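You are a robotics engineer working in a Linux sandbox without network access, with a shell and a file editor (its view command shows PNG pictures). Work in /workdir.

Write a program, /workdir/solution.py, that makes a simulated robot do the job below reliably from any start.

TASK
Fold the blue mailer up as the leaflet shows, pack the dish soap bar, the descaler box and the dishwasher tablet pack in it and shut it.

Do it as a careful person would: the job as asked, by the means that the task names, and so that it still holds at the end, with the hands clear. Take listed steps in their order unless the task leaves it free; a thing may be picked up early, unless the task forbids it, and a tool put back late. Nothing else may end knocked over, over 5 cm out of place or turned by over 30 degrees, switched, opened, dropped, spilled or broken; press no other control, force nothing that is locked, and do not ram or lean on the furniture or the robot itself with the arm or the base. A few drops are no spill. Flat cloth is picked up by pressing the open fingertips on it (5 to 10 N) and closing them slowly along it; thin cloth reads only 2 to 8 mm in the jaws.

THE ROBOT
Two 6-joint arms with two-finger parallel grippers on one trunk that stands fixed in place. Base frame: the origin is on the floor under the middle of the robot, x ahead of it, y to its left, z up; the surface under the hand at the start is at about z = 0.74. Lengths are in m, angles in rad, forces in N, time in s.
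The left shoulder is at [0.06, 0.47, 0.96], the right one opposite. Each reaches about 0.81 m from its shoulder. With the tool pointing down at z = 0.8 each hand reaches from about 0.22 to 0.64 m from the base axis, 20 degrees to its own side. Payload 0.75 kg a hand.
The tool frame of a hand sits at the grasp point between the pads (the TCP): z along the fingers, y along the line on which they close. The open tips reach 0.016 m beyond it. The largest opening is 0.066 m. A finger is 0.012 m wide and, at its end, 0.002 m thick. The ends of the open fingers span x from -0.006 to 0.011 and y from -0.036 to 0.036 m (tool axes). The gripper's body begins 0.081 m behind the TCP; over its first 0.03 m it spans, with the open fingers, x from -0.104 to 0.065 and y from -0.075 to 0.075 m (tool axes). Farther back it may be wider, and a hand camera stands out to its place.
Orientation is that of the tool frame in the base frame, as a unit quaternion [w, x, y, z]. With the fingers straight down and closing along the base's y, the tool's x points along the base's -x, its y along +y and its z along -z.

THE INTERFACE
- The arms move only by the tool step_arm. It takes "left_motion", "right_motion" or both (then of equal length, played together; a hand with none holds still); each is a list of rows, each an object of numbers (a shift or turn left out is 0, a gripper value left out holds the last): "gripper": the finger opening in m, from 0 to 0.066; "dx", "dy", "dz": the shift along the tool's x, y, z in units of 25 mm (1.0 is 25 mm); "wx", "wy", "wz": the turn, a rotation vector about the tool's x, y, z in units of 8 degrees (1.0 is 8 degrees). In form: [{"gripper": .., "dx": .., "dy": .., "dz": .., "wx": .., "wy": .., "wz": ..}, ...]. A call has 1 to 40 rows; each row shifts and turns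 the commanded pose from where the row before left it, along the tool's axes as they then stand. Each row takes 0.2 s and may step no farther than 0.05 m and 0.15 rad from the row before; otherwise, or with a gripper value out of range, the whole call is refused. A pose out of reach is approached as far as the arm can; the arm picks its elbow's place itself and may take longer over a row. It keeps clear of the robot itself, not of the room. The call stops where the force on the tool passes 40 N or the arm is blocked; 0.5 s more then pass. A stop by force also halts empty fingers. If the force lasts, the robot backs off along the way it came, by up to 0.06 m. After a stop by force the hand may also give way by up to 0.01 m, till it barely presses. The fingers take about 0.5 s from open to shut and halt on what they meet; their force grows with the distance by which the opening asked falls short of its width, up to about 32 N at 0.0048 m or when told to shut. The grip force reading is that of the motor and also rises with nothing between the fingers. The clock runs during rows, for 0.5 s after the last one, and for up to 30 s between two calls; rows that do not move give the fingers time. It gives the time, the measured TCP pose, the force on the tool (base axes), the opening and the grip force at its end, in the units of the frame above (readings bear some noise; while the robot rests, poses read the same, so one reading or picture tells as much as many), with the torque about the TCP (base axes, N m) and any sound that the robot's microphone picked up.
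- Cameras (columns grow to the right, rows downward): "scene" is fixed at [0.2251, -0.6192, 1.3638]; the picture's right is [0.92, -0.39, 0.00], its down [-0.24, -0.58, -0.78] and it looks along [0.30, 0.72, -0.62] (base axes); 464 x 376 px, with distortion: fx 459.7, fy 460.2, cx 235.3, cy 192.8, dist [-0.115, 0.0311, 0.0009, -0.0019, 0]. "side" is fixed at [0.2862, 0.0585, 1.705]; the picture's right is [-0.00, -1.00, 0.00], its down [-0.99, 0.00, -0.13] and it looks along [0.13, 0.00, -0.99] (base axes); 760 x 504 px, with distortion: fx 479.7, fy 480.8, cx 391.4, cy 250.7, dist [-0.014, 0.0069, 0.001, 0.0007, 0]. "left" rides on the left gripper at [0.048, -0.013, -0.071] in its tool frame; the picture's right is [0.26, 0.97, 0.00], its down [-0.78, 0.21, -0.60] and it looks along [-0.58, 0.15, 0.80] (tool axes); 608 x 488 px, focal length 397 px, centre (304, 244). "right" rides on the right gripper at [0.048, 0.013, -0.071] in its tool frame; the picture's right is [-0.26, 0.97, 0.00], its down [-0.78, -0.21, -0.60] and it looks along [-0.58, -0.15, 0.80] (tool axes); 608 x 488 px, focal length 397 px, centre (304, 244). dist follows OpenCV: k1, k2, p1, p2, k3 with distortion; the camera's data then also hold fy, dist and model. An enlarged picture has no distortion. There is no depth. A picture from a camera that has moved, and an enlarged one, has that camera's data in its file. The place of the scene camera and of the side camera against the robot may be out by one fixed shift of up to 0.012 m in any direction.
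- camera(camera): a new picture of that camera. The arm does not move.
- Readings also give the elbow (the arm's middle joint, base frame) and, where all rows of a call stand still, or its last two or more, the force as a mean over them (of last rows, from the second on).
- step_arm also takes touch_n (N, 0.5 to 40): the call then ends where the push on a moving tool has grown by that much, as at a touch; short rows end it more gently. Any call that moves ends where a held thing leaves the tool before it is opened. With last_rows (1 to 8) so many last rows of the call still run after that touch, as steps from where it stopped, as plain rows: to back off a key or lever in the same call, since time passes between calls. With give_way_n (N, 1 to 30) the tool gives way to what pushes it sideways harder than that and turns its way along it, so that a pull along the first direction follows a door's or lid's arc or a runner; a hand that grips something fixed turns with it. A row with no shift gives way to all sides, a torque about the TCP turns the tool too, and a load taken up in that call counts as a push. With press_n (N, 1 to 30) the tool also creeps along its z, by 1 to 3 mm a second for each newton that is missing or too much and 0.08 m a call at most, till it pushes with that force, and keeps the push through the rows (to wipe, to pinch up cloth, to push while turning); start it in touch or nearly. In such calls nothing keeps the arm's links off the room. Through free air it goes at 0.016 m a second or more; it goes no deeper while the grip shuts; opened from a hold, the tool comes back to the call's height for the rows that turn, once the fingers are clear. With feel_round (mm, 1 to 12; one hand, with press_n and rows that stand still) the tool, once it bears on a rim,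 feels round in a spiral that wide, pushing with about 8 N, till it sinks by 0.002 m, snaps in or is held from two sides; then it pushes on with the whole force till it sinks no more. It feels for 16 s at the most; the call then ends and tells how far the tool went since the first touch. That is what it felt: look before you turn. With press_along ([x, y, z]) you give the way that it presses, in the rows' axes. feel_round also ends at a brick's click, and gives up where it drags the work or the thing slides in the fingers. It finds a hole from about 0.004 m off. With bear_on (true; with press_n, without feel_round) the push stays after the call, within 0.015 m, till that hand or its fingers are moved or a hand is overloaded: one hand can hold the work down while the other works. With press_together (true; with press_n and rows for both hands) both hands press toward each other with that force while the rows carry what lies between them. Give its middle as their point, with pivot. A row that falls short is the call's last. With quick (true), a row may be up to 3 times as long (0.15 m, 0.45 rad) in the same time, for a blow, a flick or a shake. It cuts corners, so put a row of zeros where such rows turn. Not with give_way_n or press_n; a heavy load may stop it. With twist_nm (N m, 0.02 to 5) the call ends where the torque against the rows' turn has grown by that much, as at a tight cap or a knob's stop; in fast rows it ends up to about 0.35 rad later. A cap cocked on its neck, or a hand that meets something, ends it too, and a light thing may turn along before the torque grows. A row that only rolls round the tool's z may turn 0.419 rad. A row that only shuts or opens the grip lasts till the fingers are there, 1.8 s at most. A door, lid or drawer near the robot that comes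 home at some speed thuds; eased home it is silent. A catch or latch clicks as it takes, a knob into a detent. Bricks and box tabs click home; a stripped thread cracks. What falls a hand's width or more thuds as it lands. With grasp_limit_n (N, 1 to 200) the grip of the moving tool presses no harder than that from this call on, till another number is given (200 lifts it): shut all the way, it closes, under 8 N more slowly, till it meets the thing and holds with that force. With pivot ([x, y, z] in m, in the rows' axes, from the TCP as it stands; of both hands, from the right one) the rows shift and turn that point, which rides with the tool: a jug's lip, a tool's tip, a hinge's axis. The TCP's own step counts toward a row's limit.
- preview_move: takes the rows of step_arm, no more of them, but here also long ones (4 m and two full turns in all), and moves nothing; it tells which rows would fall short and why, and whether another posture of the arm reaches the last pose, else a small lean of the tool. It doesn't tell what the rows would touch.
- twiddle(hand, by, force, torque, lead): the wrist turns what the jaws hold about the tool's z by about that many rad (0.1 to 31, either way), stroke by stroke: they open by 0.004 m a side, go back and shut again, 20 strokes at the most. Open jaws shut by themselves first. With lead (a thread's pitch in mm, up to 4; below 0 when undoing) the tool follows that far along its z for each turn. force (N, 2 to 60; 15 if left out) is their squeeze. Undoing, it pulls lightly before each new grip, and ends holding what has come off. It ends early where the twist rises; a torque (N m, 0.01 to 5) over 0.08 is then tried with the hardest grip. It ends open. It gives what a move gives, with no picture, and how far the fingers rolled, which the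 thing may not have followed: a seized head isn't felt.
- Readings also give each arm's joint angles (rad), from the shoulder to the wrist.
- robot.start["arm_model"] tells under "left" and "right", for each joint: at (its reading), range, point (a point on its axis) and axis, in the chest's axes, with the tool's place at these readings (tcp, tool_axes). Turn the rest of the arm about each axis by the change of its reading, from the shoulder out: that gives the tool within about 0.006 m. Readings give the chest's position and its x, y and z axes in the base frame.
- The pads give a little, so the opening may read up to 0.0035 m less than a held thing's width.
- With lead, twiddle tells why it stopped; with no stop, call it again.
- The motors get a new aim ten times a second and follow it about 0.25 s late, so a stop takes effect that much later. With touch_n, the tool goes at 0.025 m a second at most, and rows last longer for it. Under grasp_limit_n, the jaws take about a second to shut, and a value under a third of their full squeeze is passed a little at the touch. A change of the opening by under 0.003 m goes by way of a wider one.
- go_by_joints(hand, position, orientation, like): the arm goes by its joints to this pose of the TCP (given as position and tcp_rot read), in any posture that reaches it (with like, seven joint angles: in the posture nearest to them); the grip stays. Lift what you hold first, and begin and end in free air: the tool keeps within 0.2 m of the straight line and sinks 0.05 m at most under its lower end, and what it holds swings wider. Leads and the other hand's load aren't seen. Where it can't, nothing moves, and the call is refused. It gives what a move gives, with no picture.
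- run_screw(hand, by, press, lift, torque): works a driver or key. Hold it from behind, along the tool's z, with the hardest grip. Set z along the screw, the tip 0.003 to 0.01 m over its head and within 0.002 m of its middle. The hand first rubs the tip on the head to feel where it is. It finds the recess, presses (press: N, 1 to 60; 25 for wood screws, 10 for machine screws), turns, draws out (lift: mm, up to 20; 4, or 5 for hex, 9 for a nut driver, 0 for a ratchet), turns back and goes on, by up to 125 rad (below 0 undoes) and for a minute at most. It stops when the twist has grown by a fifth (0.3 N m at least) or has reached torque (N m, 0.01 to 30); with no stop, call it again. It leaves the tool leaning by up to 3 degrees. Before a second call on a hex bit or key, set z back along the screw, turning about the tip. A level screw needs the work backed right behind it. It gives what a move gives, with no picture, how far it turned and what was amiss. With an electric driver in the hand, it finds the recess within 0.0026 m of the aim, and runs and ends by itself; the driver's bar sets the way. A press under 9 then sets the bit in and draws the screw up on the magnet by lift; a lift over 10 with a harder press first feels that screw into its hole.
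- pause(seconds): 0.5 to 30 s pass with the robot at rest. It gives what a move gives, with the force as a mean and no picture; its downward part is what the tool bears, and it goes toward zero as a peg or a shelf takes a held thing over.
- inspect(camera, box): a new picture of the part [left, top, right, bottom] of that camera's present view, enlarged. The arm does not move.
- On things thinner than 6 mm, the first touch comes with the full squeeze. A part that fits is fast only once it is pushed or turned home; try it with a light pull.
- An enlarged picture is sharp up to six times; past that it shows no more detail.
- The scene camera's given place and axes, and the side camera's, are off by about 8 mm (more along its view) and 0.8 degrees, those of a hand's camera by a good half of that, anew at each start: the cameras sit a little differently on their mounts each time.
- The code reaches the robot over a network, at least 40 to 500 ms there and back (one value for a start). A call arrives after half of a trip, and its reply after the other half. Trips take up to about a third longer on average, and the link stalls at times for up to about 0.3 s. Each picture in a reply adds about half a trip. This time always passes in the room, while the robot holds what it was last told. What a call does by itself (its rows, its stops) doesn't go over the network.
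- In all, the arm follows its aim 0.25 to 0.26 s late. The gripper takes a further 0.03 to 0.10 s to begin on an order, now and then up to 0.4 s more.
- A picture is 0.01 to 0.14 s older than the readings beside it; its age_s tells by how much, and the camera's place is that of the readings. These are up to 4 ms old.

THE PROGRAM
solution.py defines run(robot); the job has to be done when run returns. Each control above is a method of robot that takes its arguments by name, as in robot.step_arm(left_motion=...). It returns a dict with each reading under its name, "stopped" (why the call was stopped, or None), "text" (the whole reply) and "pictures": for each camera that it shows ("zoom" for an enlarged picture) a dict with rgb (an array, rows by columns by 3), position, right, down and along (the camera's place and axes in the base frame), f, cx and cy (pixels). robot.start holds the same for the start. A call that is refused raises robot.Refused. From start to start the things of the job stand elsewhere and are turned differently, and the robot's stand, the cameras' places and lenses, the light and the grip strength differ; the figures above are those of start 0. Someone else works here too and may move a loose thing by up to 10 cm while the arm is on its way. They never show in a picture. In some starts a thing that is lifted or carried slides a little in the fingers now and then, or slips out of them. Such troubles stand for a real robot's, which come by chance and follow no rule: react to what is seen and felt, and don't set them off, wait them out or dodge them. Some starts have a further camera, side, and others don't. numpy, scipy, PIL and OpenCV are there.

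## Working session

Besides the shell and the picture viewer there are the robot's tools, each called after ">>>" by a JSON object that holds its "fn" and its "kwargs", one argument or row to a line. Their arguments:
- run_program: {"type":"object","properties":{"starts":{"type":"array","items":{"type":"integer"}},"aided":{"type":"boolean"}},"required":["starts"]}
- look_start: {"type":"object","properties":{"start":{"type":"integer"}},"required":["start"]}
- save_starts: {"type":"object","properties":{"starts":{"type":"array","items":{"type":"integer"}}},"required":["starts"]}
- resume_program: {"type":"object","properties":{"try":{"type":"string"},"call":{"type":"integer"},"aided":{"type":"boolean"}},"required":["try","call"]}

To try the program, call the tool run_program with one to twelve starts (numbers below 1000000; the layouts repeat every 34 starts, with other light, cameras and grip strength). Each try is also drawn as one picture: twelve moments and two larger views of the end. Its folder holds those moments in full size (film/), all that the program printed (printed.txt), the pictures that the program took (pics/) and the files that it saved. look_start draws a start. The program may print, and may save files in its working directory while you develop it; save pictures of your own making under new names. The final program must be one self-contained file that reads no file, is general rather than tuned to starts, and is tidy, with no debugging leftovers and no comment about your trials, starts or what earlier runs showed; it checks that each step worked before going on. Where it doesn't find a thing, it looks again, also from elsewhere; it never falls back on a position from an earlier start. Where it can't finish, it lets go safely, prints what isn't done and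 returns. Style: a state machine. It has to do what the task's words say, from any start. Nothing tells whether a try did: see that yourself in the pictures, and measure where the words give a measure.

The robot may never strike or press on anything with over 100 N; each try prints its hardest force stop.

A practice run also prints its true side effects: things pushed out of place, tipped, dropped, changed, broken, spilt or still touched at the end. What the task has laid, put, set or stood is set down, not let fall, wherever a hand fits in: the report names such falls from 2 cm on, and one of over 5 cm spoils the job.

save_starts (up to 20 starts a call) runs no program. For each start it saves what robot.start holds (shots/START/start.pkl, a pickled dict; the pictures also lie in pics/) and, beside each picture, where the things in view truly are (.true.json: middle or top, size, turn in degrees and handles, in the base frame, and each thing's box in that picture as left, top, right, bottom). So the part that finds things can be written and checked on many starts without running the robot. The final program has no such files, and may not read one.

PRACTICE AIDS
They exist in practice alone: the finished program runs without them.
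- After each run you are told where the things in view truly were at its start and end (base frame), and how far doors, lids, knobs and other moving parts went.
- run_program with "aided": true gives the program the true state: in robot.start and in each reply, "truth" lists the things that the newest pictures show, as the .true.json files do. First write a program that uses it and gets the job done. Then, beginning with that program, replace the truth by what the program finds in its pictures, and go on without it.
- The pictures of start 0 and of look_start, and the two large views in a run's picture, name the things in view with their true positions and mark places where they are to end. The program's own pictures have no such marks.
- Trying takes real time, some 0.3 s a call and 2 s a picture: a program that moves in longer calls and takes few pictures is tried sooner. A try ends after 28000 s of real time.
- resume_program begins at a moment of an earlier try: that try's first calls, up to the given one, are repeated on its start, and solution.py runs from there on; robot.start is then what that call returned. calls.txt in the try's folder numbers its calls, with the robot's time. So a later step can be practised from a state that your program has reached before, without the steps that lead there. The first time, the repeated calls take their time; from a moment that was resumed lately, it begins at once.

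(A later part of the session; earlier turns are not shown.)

>>> {"fn": "run_program", "kwargs": {
  "starts": [219,245,223,224,225,226,227,228],
  "aided": true
}}

```text
start 219: the program ran to its end; ended at 1458 s after 796 calls; force stops 0; side effects: none; picture: runs/080_start219/film.png
truly, at the start (base frame, m): blue mailer middle [0.347, -0.048, 0.741], turned -129.0 degrees; dish soap bar middle [0.535, 0.175, 0.749], turned 43.0 degrees; blue mailer inside top [0.35, -0.05, 0.743], turned -129.0 degrees; descaler box middle [0.36, 0.237, 0.748], turned 81.0 degrees; dishwasher tablet pack middle [0.373, -0.308, 0.748], turned -9.0 degrees; blue mailer right back ear middle [0.343, -0.173, 0.741], turned to 0.0 degrees (shut 90.0, open 0.0); blue mailer right lid wing middle [0.405, -0.217, 0.741], turned to 0.0 degrees (shut 90.0, open 0.0); blue mailer back wall middle [0.407, -0.096, 0.741], turned to -0.0 degrees (shut 90.0, open 0.0); blue mailer lid middle [0.465, -0.144, 0.741], turned to -0.0 degrees (shut 90.0, open 0.0); blue mailer left front ear middle [0.35, 0.077, 0.741], turned to -0.0 degrees (shut 90.0, open 0.0); blue mailer right outer wall middle [0.274, -0.137, 0.741], turned to -0.0 degrees (shut 90.0, open 0.0); blue mailer right wall top middle [0.252, -0.165, 0.741], turned to -0.0 degrees (shut 90.0, open 0.0); blue mailer left outer wall middle [0.419, 0.042, 0.741], turned to -0.0 degrees (shut 90.0, open 0.0); blue mailer left wall top middle [0.441, 0.069, 0.741], turned to -0.0 degrees (shut 90.0, open 0.0); blue mailer tuck flap middle [0.521, -0.189, 0.741], turned to -0.0 degrees (shut 90.0, open 0.0); blue mailer right inner wall middle [0.231, -0.191, 0.741], turned to -0.0 degrees (shut 90.0,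 open 0.0)
truly, at the end (base frame, m): blue mailer middle [0.364, -0.038, 0.741], turned -89.0 degrees; dish soap bar middle [0.366, -0.037, 0.769], turned 0.0 degrees; blue mailer inside top [0.368, -0.038, 0.743], turned -89.0 degrees; descaler box middle [0.37, -0.001, 0.751], turned 178.0 degrees; dishwasher tablet pack middle [0.369, -0.061, 0.751], turned 0.0 degrees; vent tube middle [0.372, 0.375, 0.8], turned -90.0 degrees; vent tube middle [0.442, 0.375, 0.8], turned -90.0 degrees; vent tube middle [0.512, 0.375, 0.8], turned -90.0 degrees; bottle teat middle [0.352, 0.465, 0.758], turned -90.0 degrees; blue mailer right wall top middle [0.366, -0.119, 0.805], turned to 82.2 degrees (shut 90.0, open 0.0); bottle teat middle [0.437, 0.465, 0.758], turned -90.0 degrees; blue mailer right outer wall middle [0.366, -0.122, 0.773], turned to 89.6 degrees (shut 90.0, open 0.0); blue mailer right front ear middle [0.335, -0.119, 0.774], turned to 89.3 degrees (shut 90.0, open 0.0); blue mailer right inner wall middle [0.365, -0.115, 0.775], turned to 97.1 degrees (shut 90.0, open 0.0); blue mailer right lid wing middle [0.368, -0.107, 0.78], turned to 99.5 degrees (shut 90.0, open 0.0); bottle teat middle [0.522, 0.465, 0.758], turned -90.0 degrees
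truly, parts that move: blue mailer right back ear turns from 90 (shut) to 0 (open) degrees: 0 at the start, -48.4 to 142.4 on the way, 89.4 at the end; blue mailer right lid wing turns from 90 (shut) to 0 (open) degrees: 0 at the start, 0 to 172 on the way, 99.5 at the end; blue mailer back wall turns from 90 (shut) to 0 (open) degrees: -0 at the start, -0 to 154.9 on the way, 91.2 at the end; blue mailer lid turns from 90 (shut) to 0 (open) degrees: -0 at the start, -0.2 to 91.8 on the way, 91.5 at the end; blue mailer left front ear turns from 90 (shut) to 0 (open) degrees: -0 at the start, -50 to 139.8 on the way, 89.3 at the end; blue mailer right outer wall turns from 90 (shut) to 0 (open) degrees: -0 at the start, -0.1 to 90.4 on the way, 89.6 at the end; blue mailer right wall top turns from 90 (shut) to 0 (open) degrees: -0 at the start, -0 to 99.5 on the way, 82.2 at the end; blue mailer left outer wall turns from 90 (shut) to 0 (open) degrees: -0 at the start, -0.2 to 90.4 on the way, 89.6 at the end
pack the descaler box: the descaler box has been moved
FAILED pack the descaler box 578
calls 796 time 1458.2 MB 324

start 245: the program ran to its end; ended at 1357 s after 917 calls; force stops 0; side effects: none; picture: runs/080_start245/film.png
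truly, at the start (base frame, m): blue mailer middle [0.298, -0.124, 0.741], turned -91.0 degrees; dish soap bar middle [0.611, 0.066, 0.749], turned -21.0 degrees; blue mailer inside top [0.302, -0.124, 0.743], turned -91.0 degrees; descaler box middle [0.472, 0.102, 0.748], turned 74.0 degrees; dishwasher tablet pack middle [0.47, -0.347, 0.748], turned 80.0 degrees; blue mailer left wall top middle [0.301, 0.026, 0.741], turned to -0.0 degrees (shut 90.0, open 0.0); blue mailer left inner wall middle [0.302, 0.06, 0.741], turned to -0.0 degrees (shut 90.0, open 0.0); blue mailer left outer wall middle [0.301, -0.009, 0.741], turned to -0.0 degrees (shut 90.0, open 0.0); blue mailer left back ear middle [0.376, -0.026, 0.741], turned to 0.0 degrees (shut 90.0, open 0.0); blue mailer right lid wing middle [0.447, -0.222, 0.741], turned to 0.0 degrees (shut 90.0, open 0.0); blue mailer right back ear middle [0.371, -0.225, 0.741], turned to 0.0 degrees (shut 90.0, open 0.0); blue mailer left lid wing middle [0.452, -0.033, 0.741], turned to 0.0 degrees (shut 90.0, open 0.0); blue mailer left front ear middle [0.225, -0.023, 0.741], turned to -0.0 degrees (shut 90.0, open 0.0); vent tube middle [0.372, 0.275, 0.8], turned -90.0 degrees; blue mailer right inner wall middle [0.294, -0.308, 0.741], turned to -0.0 degrees (shut 90.0, open 0.0); blue mailer right wall top middle [0.295, -0.274, 0.741], turned to -0.0 degrees (shut 90.0, open 0.0)
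truly, at the end (base frame, m): blue mailer middle [0.325, -0.074, 0.741], turned -89.0 degrees; dish soap bar middle [0.325, -0.074, 0.769], turned 1.0 degrees; blue mailer inside top [0.329, -0.074, 0.743], turned -89.0 degrees; descaler box middle [0.327, -0.042, 0.751], turned -2.0 degrees; dishwasher tablet pack middle [0.328, -0.099, 0.751], turned 0.0 degrees; vent tube middle [0.372, 0.275, 0.8], turned -90.0 degrees; vent tube middle [0.442, 0.275, 0.8], turned -90.0 degrees; vent tube middle [0.512, 0.275, 0.8], turned -90.0 degrees; bottle teat middle [0.352, 0.365, 0.758], turned -90.0 degrees; bottle teat middle [0.437, 0.365, 0.758], turned -90.0 degrees; blue mailer right wall top middle [0.326, -0.155, 0.805], turned to 83.0 degrees (shut 90.0, open 0.0); blue mailer right outer wall middle [0.326, -0.158, 0.773], turned to 89.6 degrees (shut 90.0, open 0.0); blue mailer right back ear middle [0.351, -0.154, 0.771], turned to 89.4 degrees (shut 90.0, open 0.0); blue mailer right inner wall middle [0.326, -0.151, 0.775], turned to 96.3 degrees (shut 90.0, open 0.0); blue mailer right lid wing middle [0.328, -0.143, 0.78], turned to 98.6 degrees (shut 90.0, open 0.0); pink teat cover middle [0.312, 0.49, 0.759], turned -90.0 degrees
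truly, parts that move: blue mailer left wall top turns from 90 (shut) to 0 (open) degrees: -0 at the start, -0 to 96.4 on the way, 94.6 at the end; blue mailer left inner wall turns from 90 (shut) to 0 (open) degrees: -0 at the start, -0 to 112 on the way, 84.7 at the end; blue mailer left outer wall turns from 90 (shut) to 0 (open) degrees: -0 at the start, -0.2 to 90.4 on the way, 89.6 at the end; blue mailer left back ear turns from 90 (shut) to 0 (open) degrees: 0 at the start, -46.4 to 147.1 on the way, 89.4 at the end; blue mailer right lid wing turns from 90 (shut) to 0 (open) degrees: 0 at the start, 0 to 172 on the way, 98.6 at the end; blue mailer right back ear turns from 90 (shut) to 0 (open) degrees: 0 at the start, -46.4 to 140.9 on the way, 89.4 at the end; blue mailer left lid wing turns from 90 (shut) to 0 (open) degrees: 0 at the start, 0 to 172 on the way, 98.9 at the end; blue mailer left front ear turns from 90 (shut) to 0 (open) degrees: -0 at the start, -43.9 to 138.9 on the way, 89.3 at the end
FAILED shut the lid 884
calls 917 time 1357.4 MB 323

start 223: the program ran to its end; ended at 1334 s after 767 calls; force stops 0; side effects: none; picture: runs/080_start223/film.png
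truly, at the start (base frame, m): blue mailer middle [0.318, 0.087, 0.741], turned -90.0 degrees; dish soap bar middle [0.541, 0.253, 0.749], turned -144.0 degrees; blue mailer inside top [0.322, 0.087, 0.743], turned -90.0 degrees; descaler box middle [0.588, 0.372, 0.748], turned 105.0 degrees; dishwasher tablet pack middle [0.523, -0.177, 0.748], turned -153.0 degrees; blue mailer left wall top middle [0.318, 0.237, 0.741], turned to -0.0 degrees (shut 90.0, open 0.0); blue mailer left outer wall middle [0.318, 0.202, 0.741], turned to -0.0 degrees (shut 90.0, open 0.0); blue mailer left inner wall middle [0.318, 0.271, 0.741], turned to -0.0 degrees (shut 90.0, open 0.0); blue mailer left back ear middle [0.394, 0.186, 0.741], turned to 0.0 degrees (shut 90.0, open 0.0); blue mailer left front ear middle [0.243, 0.187, 0.741], turned to -0.0 degrees (shut 90.0, open 0.0); blue mailer left lid wing middle [0.47, 0.181, 0.741], turned to 0.0 degrees (shut 90.0, open 0.0); blue mailer back wall middle [0.395, 0.087, 0.741], turned to -0.0 degrees (shut 90.0, open 0.0); blue mailer right wall top middle [0.318, -0.063, 0.741], turned to -0.0 degrees (shut 90.0, open 0.0); vent tube middle [0.422, 0.475, 0.8], turned -90.0 degrees; blue mailer right outer wall middle [0.318, -0.028, 0.741], turned to -0.0 degrees (shut 90.0, open 0.0); blue mailer right inner wall middle [0.318, -0.097, 0.741], turned to -0.0 degrees (shut 90.0, open 0.0)
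truly, at the end (base frame, m): blue mailer middle [0.372, -0.019, 0.741], turned -84.0 degrees; dish soap bar middle [0.377, -0.018, 0.769], turned -174.0 degrees; blue mailer inside top [0.376, -0.019, 0.743], turned -84.0 degrees; descaler box middle [0.376, 0.015, 0.751], turned 5.0 degrees; dishwasher tablet pack middle [0.379, -0.043, 0.751], turned 7.0 degrees; vent tube middle [0.422, 0.475, 0.8], turned -90.0 degrees; vent tube middle [0.492, 0.475, 0.8], turned -90.0 degrees; vent tube middle [0.562, 0.475, 0.8], turned -90.0 degrees; blue mailer right wall top middle [0.381, -0.099, 0.805], turned to 84.1 degrees (shut 90.0, open 0.0); blue mailer right outer wall middle [0.381, -0.102, 0.773], turned to 89.6 degrees (shut 90.0, open 0.0); blue mailer right front ear middle [0.354, -0.102, 0.772], turned to 89.3 degrees (shut 90.0, open 0.0); blue mailer right inner wall middle [0.38, -0.095, 0.775], turned to 95.2 degrees (shut 90.0, open 0.0); blue mailer right lid wing middle [0.382, -0.087, 0.78], turned to 99.5 degrees (shut 90.0, open 0.0); blue mailer right back ear middle [0.406, -0.096, 0.771], turned to 89.4 degrees (shut 90.0, open 0.0); blue mailer left wall top middle [0.364, 0.061, 0.805], turned to 81.8 degrees (shut 90.0, open 0.0); bottle teat middle [0.402, 0.565, 0.758], turned -90.0 degrees
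truly, parts that move: blue mailer left wall top turns from 90 (shut) to 0 (open) degrees: -0 at the start, -0 to 99.4 on the way, 81.8 at the end; blue mailer left outer wall turns from 90 (shut) to 0 (open) degrees: -0 at the start, -0.2 to 90.4 on the way, 89.6 at the end; blue mailer left inner wall turns from 90 (shut) to 0 (open) degrees: -0 at the start, -0 to 111.8 on the way, 97.5 at the end; blue mailer left back ear turns from 90 (shut) to 0 (open) degrees: 0 at the start, -45.7 to 146.2 on the way, 89.4 at the end; blue mailer left front ear turns from 90 (shut) to 0 (open) degrees: -0 at the start, -51.4 to 142.4 on the way, 89.4 at the end; blue mailer left lid wing turns from 90 (shut) to 0 (open) degrees: 0 at the start, -6.3 to 172 on the way, 99.6 at the end; blue mailer back wall turns from 90 (shut) to 0 (open) degrees: -0 at the start, -0 to 154.1 on the way, 91.2 at the end; blue mailer right wall top turns from 90 (shut) to 0 (open) degrees: -0 at the start, -0.5 to 99.4 on the way, 84.1 at the end
calls 767 time 1333.6 MB 325

start 224: the program ran to its end; ended at 1528 s after 793 calls; force stops 0; side effects: none; picture: runs/080_start224/film.png
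truly, at the start (base frame, m): blue mailer middle [0.372, 0.011, 0.741], turned -92.0 degrees; dish soap bar middle [0.585, 0.118, 0.749], turned 122.0 degrees; blue mailer inside top [0.376, 0.011, 0.743], turned -92.0 degrees; descaler box middle [0.558, 0.219, 0.748], turned 54.0 degrees; dishwasher tablet pack middle [0.462, -0.243, 0.748], turned -147.0 degrees; vent tube middle [0.422, 0.325, 0.8], turned -90.0 degrees; vent tube middle [0.492, 0.325, 0.8], turned -90.0 degrees; vent tube middle [0.562, 0.325, 0.8], turned -90.0 degrees; blue mailer left inner wall middle [0.378, 0.194, 0.741], turned to -0.0 degrees (shut 90.0, open 0.0); blue mailer left wall top middle [0.377, 0.16, 0.741], turned to -0.0 degrees (shut 90.0, open 0.0); bottle teat middle [0.487, 0.415, 0.758], turned -90.0 degrees; bottle teat middle [0.402, 0.415, 0.758], turned -90.0 degrees; blue mailer left outer wall middle [0.376, 0.126, 0.741], turned to -0.0 degrees (shut 90.0, open 0.0); blue mailer left back ear middle [0.451, 0.108, 0.741], turned to 0.0 degrees (shut 90.0, open 0.0); bottle teat middle [0.572, 0.415, 0.758], turned -90.0 degrees; blue mailer left lid wing middle [0.527, 0.1, 0.741], turned to 0.0 degrees (shut 90.0, open 0.0)
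truly, at the end (base frame, m): blue mailer middle [0.37, -0.059, 0.741], turned -89.0 degrees; dish soap bar middle [0.369, -0.06, 0.769], turned -179.0 degrees; blue mailer inside top [0.374, -0.059, 0.743], turned -89.0 degrees; descaler box middle [0.371, -0.03, 0.751], turned 0.0 degrees; dishwasher tablet pack middle [0.373, -0.084, 0.751], turned -179.0 degrees; vent tube middle [0.422, 0.325, 0.8], turned -90.0 degrees; vent tube middle [0.492, 0.325, 0.8], turned -90.0 degrees; vent tube middle [0.562, 0.325, 0.8], turned -90.0 degrees; bottle teat middle [0.402, 0.415, 0.758], turned -90.0 degrees; blue mailer right wall top middle [0.371, -0.14, 0.805], turned to 83.2 degrees (shut 90.0, open 0.0); bottle teat middle [0.487, 0.415, 0.758], turned -90.0 degrees; blue mailer right outer wall middle [0.371, -0.143, 0.773], turned to 89.6 degrees (shut 90.0, open 0.0); blue mailer right inner wall middle [0.371, -0.136, 0.775], turned to 96.1 degrees (shut 90.0, open 0.0); blue mailer right front ear middle [0.343, -0.14, 0.773], turned to 89.3 degrees (shut 90.0, open 0.0); blue mailer right lid wing middle [0.373, -0.127, 0.78], turned to 99.7 degrees (shut 90.0, open 0.0); blue mailer right back ear middle [0.396, -0.139, 0.771], turned to 89.4 degrees (shut 90.0, open 0.0)
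truly, parts that move: blue mailer left inner wall turns from 90 (shut) to 0 (open) degrees: -0 at the start, -0 to 110.6 on the way, 96.1 at the end; blue mailer left wall top turns from 90 (shut) to 0 (open) degrees: -0 at the start, -0 to 99.5 on the way, 83.2 at the end; blue mailer left outer wall turns from 90 (shut) to 0 (open) degrees: -0 at the start, -0.2 to 90.4 on the way, 89.6 at the end; blue mailer left back ear turns from 90 (shut) to 0 (open) degrees: 0 at the start, -48.6 to 149.2 on the way, 89.4 at the end; blue mailer left lid wing turns from 90 (shut) to 0 (open) degrees: 0 at the start, -5.6 to 172 on the way, 99.9 at the end; blue mailer left front ear turns from 90 (shut) to 0 (open) degrees: -0 at the start, -53.2 to 141.1 on the way, 89.3 at the end; blue mailer front wall turns from 90 (shut) to 0 (open) degrees: 0 at the start, 0 to 156.1 on the way, 84.9 at the end; blue mailer back wall turns from 90 (shut) to 0 (open) degrees: -0 at the start, -0 to 155 on the way, 91.2 at the end
lay the blank straight: the dishwasher tablet pack has been moved
FAILED lay the blank straight 63
calls 793 time 1527.5 MB 325

start 225: the program ran to its end; ended at 1003 s after 714 calls; force stops 0; side effects: none; picture: runs/080_start225/film.png
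truly, at the start (base frame, m): blue mailer middle [0.367, 0.008, 0.741], turned -118.0 degrees; dish soap bar middle [0.337, 0.281, 0.749], turned 41.0 degrees; blue mailer inside top [0.37, 0.006, 0.743], turned -118.0 degrees; descaler box middle [0.596, 0.146, 0.748], turned 53.0 degrees; dishwasher tablet pack middle [0.356, -0.287, 0.748], turned 165.0 degrees; blue mailer left front ear middle [0.347, 0.131, 0.741], turned to -0.0 degrees (shut 90.0, open 0.0); blue mailer left outer wall middle [0.42, 0.11, 0.741], turned to -0.0 degrees (shut 90.0, open 0.0); blue mailer front wall middle [0.299, 0.044, 0.741], turned to 0.0 degrees (shut 90.0, open 0.0); blue mailer left wall top middle [0.437, 0.14, 0.741], turned to -0.0 degrees (shut 90.0, open 0.0); blue mailer left inner wall middle [0.453, 0.17, 0.741], turned to -0.0 degrees (shut 90.0, open 0.0); blue mailer right wall top middle [0.297, -0.125, 0.741], turned to -0.0 degrees (shut 90.0, open 0.0); blue mailer right inner wall middle [0.281, -0.155, 0.741], turned to -0.0 degrees (shut 90.0, open 0.0); blue mailer right outer wall middle [0.313, -0.094, 0.741], turned to -0.0 degrees (shut 90.0, open 0.0); blue mailer right front ear middle [0.253, -0.045, 0.741], turned to -0.0 degrees (shut 90.0, open 0.0); blue mailer left back ear middle [0.48, 0.061, 0.741], turned to 0.0 degrees (shut 90.0, open 0.0); blue mailer right back ear middle [0.387, -0.115, 0.741], turned to 0.0 degrees (shut 90.0, open 0.0)
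truly, at the end (base frame, m): blue mailer middle [0.37, -0.017, 0.741], turned -87.0 degrees; dish soap bar middle [0.374, -0.016, 0.769], turned 3.0 degrees; blue mailer inside top [0.374, -0.017, 0.743], turned -87.0 degrees; descaler box middle [0.375, 0.013, 0.751], turned 0.0 degrees; dishwasher tablet pack middle [0.377, -0.043, 0.751], turned -176.0 degrees; vent tube middle [0.422, 0.425, 0.8], turned -90.0 degrees; vent tube middle [0.492, 0.425, 0.8], turned -90.0 degrees; vent tube middle [0.562, 0.425, 0.8], turned -90.0 degrees; blue mailer right wall top middle [0.374, -0.097, 0.805], turned to 85.9 degrees (shut 90.0, open 0.0); bottle teat middle [0.402, 0.515, 0.758], turned -90.0 degrees; blue mailer right outer wall middle [0.374, -0.101, 0.773], turned to 89.6 degrees (shut 90.0, open 0.0); blue mailer right front ear middle [0.346, -0.099, 0.773], turned to 89.3 degrees (shut 90.0, open 0.0); blue mailer right inner wall middle [0.374, -0.093, 0.774], turned to 93.4 degrees (shut 90.0, open 0.0); blue mailer right lid wing middle [0.376, -0.086, 0.78], turned to 98.7 degrees (shut 90.0, open 0.0); blue mailer right back ear middle [0.399, -0.096, 0.771], turned to 89.4 degrees (shut 90.0, open 0.0); blue mailer left wall top middle [0.366, 0.063, 0.805], turned to 81.7 degrees (shut 90.0, open 0.0)
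truly, parts that move: blue mailer left front ear turns from 90 (shut) to 0 (open) degrees: -0 at the start, -44.8 to 137.9 on the way, 89.3 at the end; blue mailer left outer wall turns from 90 (shut) to 0 (open) degrees: -0 at the start, -0.2 to 90.3 on the way, 89.6 at the end; blue mailer front wall turns from 90 (shut) to 0 (open) degrees: 0 at the start, 0 to 154 on the way, 85 at the end; blue mailer left wall top turns from 90 (shut) to 0 (open) degrees: -0 at the start, -0 to 99.1 on the way, 81.7 at the end; blue mailer left inner wall turns from 90 (shut) to 0 (open) degrees: -0 at the start, -0 to 110.4 on the way, 97.6 at the end; blue mailer right wall top turns from 90 (shut) to 0 (open) degrees: -0 at the start, -0 to 98.8 on the way, 85.9 at the end; blue mailer right inner wall turns from 90 (shut) to 0 (open) degrees: -0 at the start, -0 to 110 on the way, 93.4 at the end; blue mailer right outer wall turns from 90 (shut) to 0 (open) degrees: -0 at the start, -0.1 to 90.4 on the way, 89.6 at the end
calls 714 time 1003.4 MB 323

start 226: the program ran to its end; ended at 1251 s after 741 calls; force stops 0; side effects: none; picture: runs/080_start226/film.png
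truly, at the start (base frame, m): blue mailer middle [0.305, 0.025, 0.741], turned -91.0 degrees; dish soap bar middle [0.287, 0.337, 0.749], turned -31.0 degrees; blue mailer inside top [0.309, 0.025, 0.743], turned -91.0 degrees; descaler box middle [0.521, 0.192, 0.748], turned -110.0 degrees; dishwasher tablet pack middle [0.477, -0.189, 0.748], turned -54.0 degrees; vent tube middle [0.442, 0.425, 0.8], turned -90.0 degrees; vent tube middle [0.372, 0.425, 0.8], turned -90.0 degrees; vent tube middle [0.512, 0.425, 0.8], turned -90.0 degrees; blue mailer left inner wall middle [0.307, 0.209, 0.741], turned to -0.0 degrees (shut 90.0, open 0.0); blue mailer left wall top middle [0.306, 0.175, 0.741], turned to -0.0 degrees (shut 90.0, open 0.0); blue mailer left back ear middle [0.381, 0.124, 0.741], turned to 0.0 degrees (shut 90.0, open 0.0); blue mailer left lid wing middle [0.457, 0.119, 0.741], turned to 0.0 degrees (shut 90.0, open 0.0); blue mailer right outer wall middle [0.304, -0.09, 0.741], turned to -0.0 degrees (shut 90.0, open 0.0); blue mailer right front ear middle [0.229, -0.074, 0.741], turned to -0.0 degrees (shut 90.0, open 0.0); blue mailer left outer wall middle [0.306, 0.14, 0.741], turned to -0.0 degrees (shut 90.0, open 0.0); blue mailer right wall top middle [0.303, -0.125, 0.741], turned to -0.0 degrees (shut 90.0, open 0.0)
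truly, at the end (base frame, m): blue mailer middle [0.373, -0.001, 0.741], turned -87.0 degrees; dish soap bar middle [0.374, 0.0, 0.769], turned -177.0 degrees; blue mailer inside top [0.377, 0.0, 0.743], turned -87.0 degrees; descaler box middle [0.375, 0.035, 0.751], turned 177.0 degrees; dishwasher tablet pack middle [0.377, -0.023, 0.751], turned 2.0 degrees; vent tube middle [0.372, 0.425, 0.8], turned -90.0 degrees; vent tube middle [0.442, 0.425, 0.8], turned -90.0 degrees; vent tube middle [0.512, 0.425, 0.8], turned -90.0 degrees; bottle teat middle [0.352, 0.515, 0.758], turned -90.0 degrees; blue mailer right wall top middle [0.377, -0.081, 0.805], turned to 83.2 degrees (shut 90.0, open 0.0); bottle teat middle [0.437, 0.515, 0.758], turned -90.0 degrees; blue mailer left wall top middle [0.368, 0.079, 0.805], turned to 82.0 degrees (shut 90.0, open 0.0); blue mailer right outer wall middle [0.378, -0.084, 0.773], turned to 89.6 degrees (shut 90.0, open 0.0); blue mailer right front ear middle [0.35, -0.082, 0.773], turned to 89.3 degrees (shut 90.0, open 0.0); blue mailer right inner wall middle [0.377, -0.077, 0.775], turned to 96.1 degrees (shut 90.0, open 0.0); blue mailer left outer wall middle [0.368, 0.083, 0.773], turned to 89.6 degrees (shut 90.0, open 0.0)
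truly, parts that move: blue mailer left inner wall turns from 90 (shut) to 0 (open) degrees: -0 at the start, -0 to 109.9 on the way, 97.2 at the end; blue mailer left wall top turns from 90 (shut) to 0 (open) degrees: -0 at the start, -0 to 99.3 on the way, 82 at the end; blue mailer left back ear turns from 90 (shut) to 0 (open) degrees: 0 at the start, -45.1 to 146.4 on the way, 89.4 at the end; blue mailer left lid wing turns from 90 (shut) to 0 (open) degrees: 0 at the start, -0.9 to 172 on the way, 99.4 at the end; blue mailer right outer wall turns from 90 (shut) to 0 (open) degrees: -0 at the start, -0.1 to 90.4 on the way, 89.6 at the end; blue mailer right front ear turns from 90 (shut) to 0 (open) degrees: -0 at the start, -54.2 to 142.1 on the way, 89.3 at the end; blue mailer left outer wall turns from 90 (shut) to 0 (open) degrees: -0 at the start, -0.2 to 90.4 on the way, 89.6 at the end; blue mailer right wall top turns from 90 (shut) to 0 (open) degrees: -0 at the start, -0 to 99.3 on the way, 83.2 at the end
lay the blank straight: the dishwasher tablet pack has been moved
FAILED lay the blank straight 64
calls 741 time 1250.9 MB 323

start 227: the program ran to its end; ended at 1363 s after 835 calls; force stops 0; side effects: none; picture: runs/080_start227/film.png
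truly, at the start (base frame, m): blue mailer middle [0.284, -0.029, 0.741], turned -107.0 degrees; dish soap bar middle [0.292, 0.293, 0.749], turned -115.0 degrees; blue mailer inside top [0.288, -0.03, 0.743], turned -107.0 degrees; descaler box middle [0.4, 0.243, 0.748], turned 104.0 degrees; dishwasher tablet pack middle [0.391, -0.255, 0.748], turned -114.0 degrees; blue mailer right lid wing middle [0.401, -0.164, 0.741], turned to 0.0 degrees (shut 90.0, open 0.0); blue mailer right back ear middle [0.327, -0.146, 0.741], turned to 0.0 degrees (shut 90.0, open 0.0); blue mailer lid middle [0.43, -0.074, 0.741], turned to -0.0 degrees (shut 90.0, open 0.0); blue mailer back wall middle [0.358, -0.051, 0.741], turned to -0.0 degrees (shut 90.0, open 0.0); blue mailer right outer wall middle [0.251, -0.139, 0.741], turned to -0.0 degrees (shut 90.0, open 0.0); blue mailer tuck flap middle [0.499, -0.095, 0.741], turned to -0.0 degrees (shut 90.0, open 0.0); blue mailer right wall top middle [0.24, -0.172, 0.741], turned to -0.0 degrees (shut 90.0, open 0.0); vent tube middle [0.392, 0.425, 0.8], turned -90.0 degrees; vent tube middle [0.322, 0.425, 0.8], turned -90.0 degrees; blue mailer right inner wall middle [0.23, -0.204, 0.741], turned to -0.0 degrees (shut 90.0, open 0.0); vent tube middle [0.462, 0.425, 0.8], turned -90.0 degrees
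truly, at the end (base frame, m): blue mailer middle [0.348, -0.064, 0.741], turned -87.0 degrees; dish soap bar middle [0.348, -0.062, 0.769], turned -177.0 degrees; blue mailer inside top [0.352, -0.064, 0.743], turned -87.0 degrees; descaler box middle [0.35, -0.024, 0.751], turned -180.0 degrees; dishwasher tablet pack middle [0.352, -0.087, 0.751], turned 180.0 degrees; vent tube middle [0.392, 0.425, 0.8], turned -90.0 degrees; vent tube middle [0.322, 0.425, 0.8], turned -90.0 degrees; vent tube middle [0.462, 0.425, 0.8], turned -90.0 degrees; blue mailer right wall top middle [0.351, -0.144, 0.805], turned to 83.7 degrees (shut 90.0, open 0.0); blue mailer right outer wall middle [0.351, -0.148, 0.773], turned to 89.6 degrees (shut 90.0, open 0.0); blue mailer right inner wall middle [0.351, -0.14, 0.775], turned to 95.6 degrees (shut 90.0, open 0.0); blue mailer right back ear middle [0.376, -0.143, 0.771], turned to 89.4 degrees (shut 90.0, open 0.0); blue mailer right lid wing middle [0.353, -0.132, 0.78], turned to 99.1 degrees (shut 90.0, open 0.0); blue mailer right front ear middle [0.323, -0.145, 0.773], turned to 89.3 degrees (shut 90.0, open 0.0); bottle teat middle [0.387, 0.515, 0.758], turned -90.0 degrees; bottle teat middle [0.302, 0.515, 0.758], turned -90.0 degrees
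truly, parts that move: blue mailer right lid wing turns from 90 (shut) to 0 (open) degrees: 0 at the start, -0.1 to 172 on the way, 99.1 at the end; blue mailer right back ear turns from 90 (shut) to 0 (open) degrees: 0 at the start, -47.5 to 140.7 on the way, 89.4 at the end; blue mailer lid turns from 90 (shut) to 0 (open) degrees: -0 at the start, -6.3 to 91.8 on the way, 91.6 at the end; blue mailer back wall turns from 90 (shut) to 0 (open) degrees: -0 at the start, -0 to 154.7 on the way, 91.2 at the end; blue mailer right outer wall turns from 90 (shut) to 0 (open) degrees: -0 at the start, -0.1 to 90.4 on the way, 89.6 at the end; blue mailer tuck flap turns from 90 (shut) to 0 (open) degrees: -0 at the start, -0.8 to 115.5 on the way, 87.9 at the end; blue mailer right wall top turns from 90 (shut) to 0 (open) degrees: -0 at the start, -0 to 98.6 on the way, 83.7 at the end; blue mailer right inner wall turns from 90 (shut) to 0 (open) degrees: -0 at the start, -0 to 109.6 on the way, 95.6 at the end
calls 835 time 1362.5 MB 324

start 228: the program ran to its end; ended at 1170 s after 721 calls; force stops 0; side effects: none; picture: runs/080_start228/film.png
truly, at the start (base frame, m): blue mailer middle [0.392, 0.061, 0.741], turned -110.0 degrees; dish soap bar middle [0.386, 0.287, 0.749], turned -108.0 degrees; blue mailer inside top [0.396, 0.06, 0.743], turned -110.0 degrees; descaler box middle [0.592, 0.206, 0.748], turned -100.0 degrees; dishwasher tablet pack middle [0.61, -0.163, 0.748], turned -76.0 degrees; vent tube middle [0.422, 0.425, 0.8], turned -90.0 degrees; blue mailer left front ear middle [0.354, 0.18, 0.741], turned to -0.0 degrees (shut 90.0, open 0.0); blue mailer left inner wall middle [0.453, 0.234, 0.741], turned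 to -0.0 degrees (shut 90.0, open 0.0); blue mailer left wall top middle [0.442, 0.202, 0.741], turned to -0.0 degrees (shut 90.0, open 0.0); blue mailer left outer wall middle [0.43, 0.169, 0.741], turned to -0.0 degrees (shut 90.0, open 0.0); vent tube middle [0.492, 0.425, 0.8], turned -90.0 degrees; blue mailer right wall top middle [0.342, -0.08, 0.741], turned to -0.0 degrees (shut 90.0, open 0.0); blue mailer right inner wall middle [0.33, -0.112, 0.741], turned to -0.0 degrees (shut 90.0, open 0.0); blue mailer right outer wall middle [0.354, -0.048, 0.741], turned to -0.0 degrees (shut 90.0, open 0.0); blue mailer left back ear middle [0.496, 0.13, 0.741], turned to 0.0 degrees (shut 90.0, open 0.0); blue mailer front wall middle [0.32, 0.087, 0.741], turned to 0.0 degrees (shut 90.0, open 0.0)
truly, at the end (base frame, m): blue mailer middle [0.369, -0.006, 0.741], turned -87.0 degrees; dish soap bar middle [0.371, -0.004, 0.769], turned -177.0 degrees; blue mailer inside top [0.373, -0.005, 0.743], turned -87.0 degrees; descaler box middle [0.376, 0.029, 0.751], turned 2.0 degrees; dishwasher tablet pack middle [0.375, -0.028, 0.751], turned -178.0 degrees; vent tube middle [0.422, 0.425, 0.8], turned -90.0 degrees; vent tube middle [0.492, 0.425, 0.8], turned -90.0 degrees; vent tube middle [0.562, 0.425, 0.8], turned -90.0 degrees; blue mailer right wall top middle [0.374, -0.086, 0.805], turned to 85.2 degrees (shut 90.0, open 0.0); bottle teat middle [0.402, 0.515, 0.758], turned -90.0 degrees; blue mailer left wall top middle [0.364, 0.074, 0.805], turned to 82.2 degrees (shut 90.0, open 0.0); blue mailer right outer wall middle [0.374, -0.089, 0.773], turned to 89.6 degrees (shut 90.0, open 0.0); blue mailer right front ear middle [0.345, -0.087, 0.773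], turned to 89.3 degrees (shut 90.0, open 0.0); blue mailer right inner wall middle [0.373, -0.082, 0.774], turned to 94.2 degrees (shut 90.0, open 0.0); blue mailer right back ear middle [0.399, -0.084, 0.771], turned to 89.4 degrees (shut 90.0, open 0.0); blue mailer right lid wing middle [0.375, -0.074, 0.78], turned to 99.2 degrees (shut 90.0, open 0.0)
truly, parts that move: blue mailer left front ear turns from 90 (shut) to 0 (open) degrees: -0 at the start, -52.4 to 140.5 on the way, 89.3 at the end; blue mailer left inner wall turns from 90 (shut) to 0 (open) degrees: -0 at the start, -0 to 110.6 on the way, 97.1 at the end; blue mailer left wall top turns from 90 (shut) to 0 (open) degrees: -0 at the start, -0 to 99 on the way, 82.2 at the end; blue mailer left outer wall turns from 90 (shut) to 0 (open) degrees: -0 at the start, -0.2 to 90.4 on the way, 89.6 at the end; blue mailer right wall top turns from 90 (shut) to 0 (open) degrees: -0 at the start, -0 to 99.2 on the way, 85.2 at the end; blue mailer right inner wall turns from 90 (shut) to 0 (open) degrees: -0 at the start, -0 to 111.9 on the way, 94.2 at the end; blue mailer right outer wall turns from 90 (shut) to 0 (open) degrees: -0 at the start, -0.1 to 90.4 on the way, 89.6 at the end; blue mailer left back ear turns from 90 (shut) to 0 (open) degrees: 0 at the start, -42.9 to 146.1 on the way, 89.4 at the end
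calls 721 time 1169.5 MB 324
```

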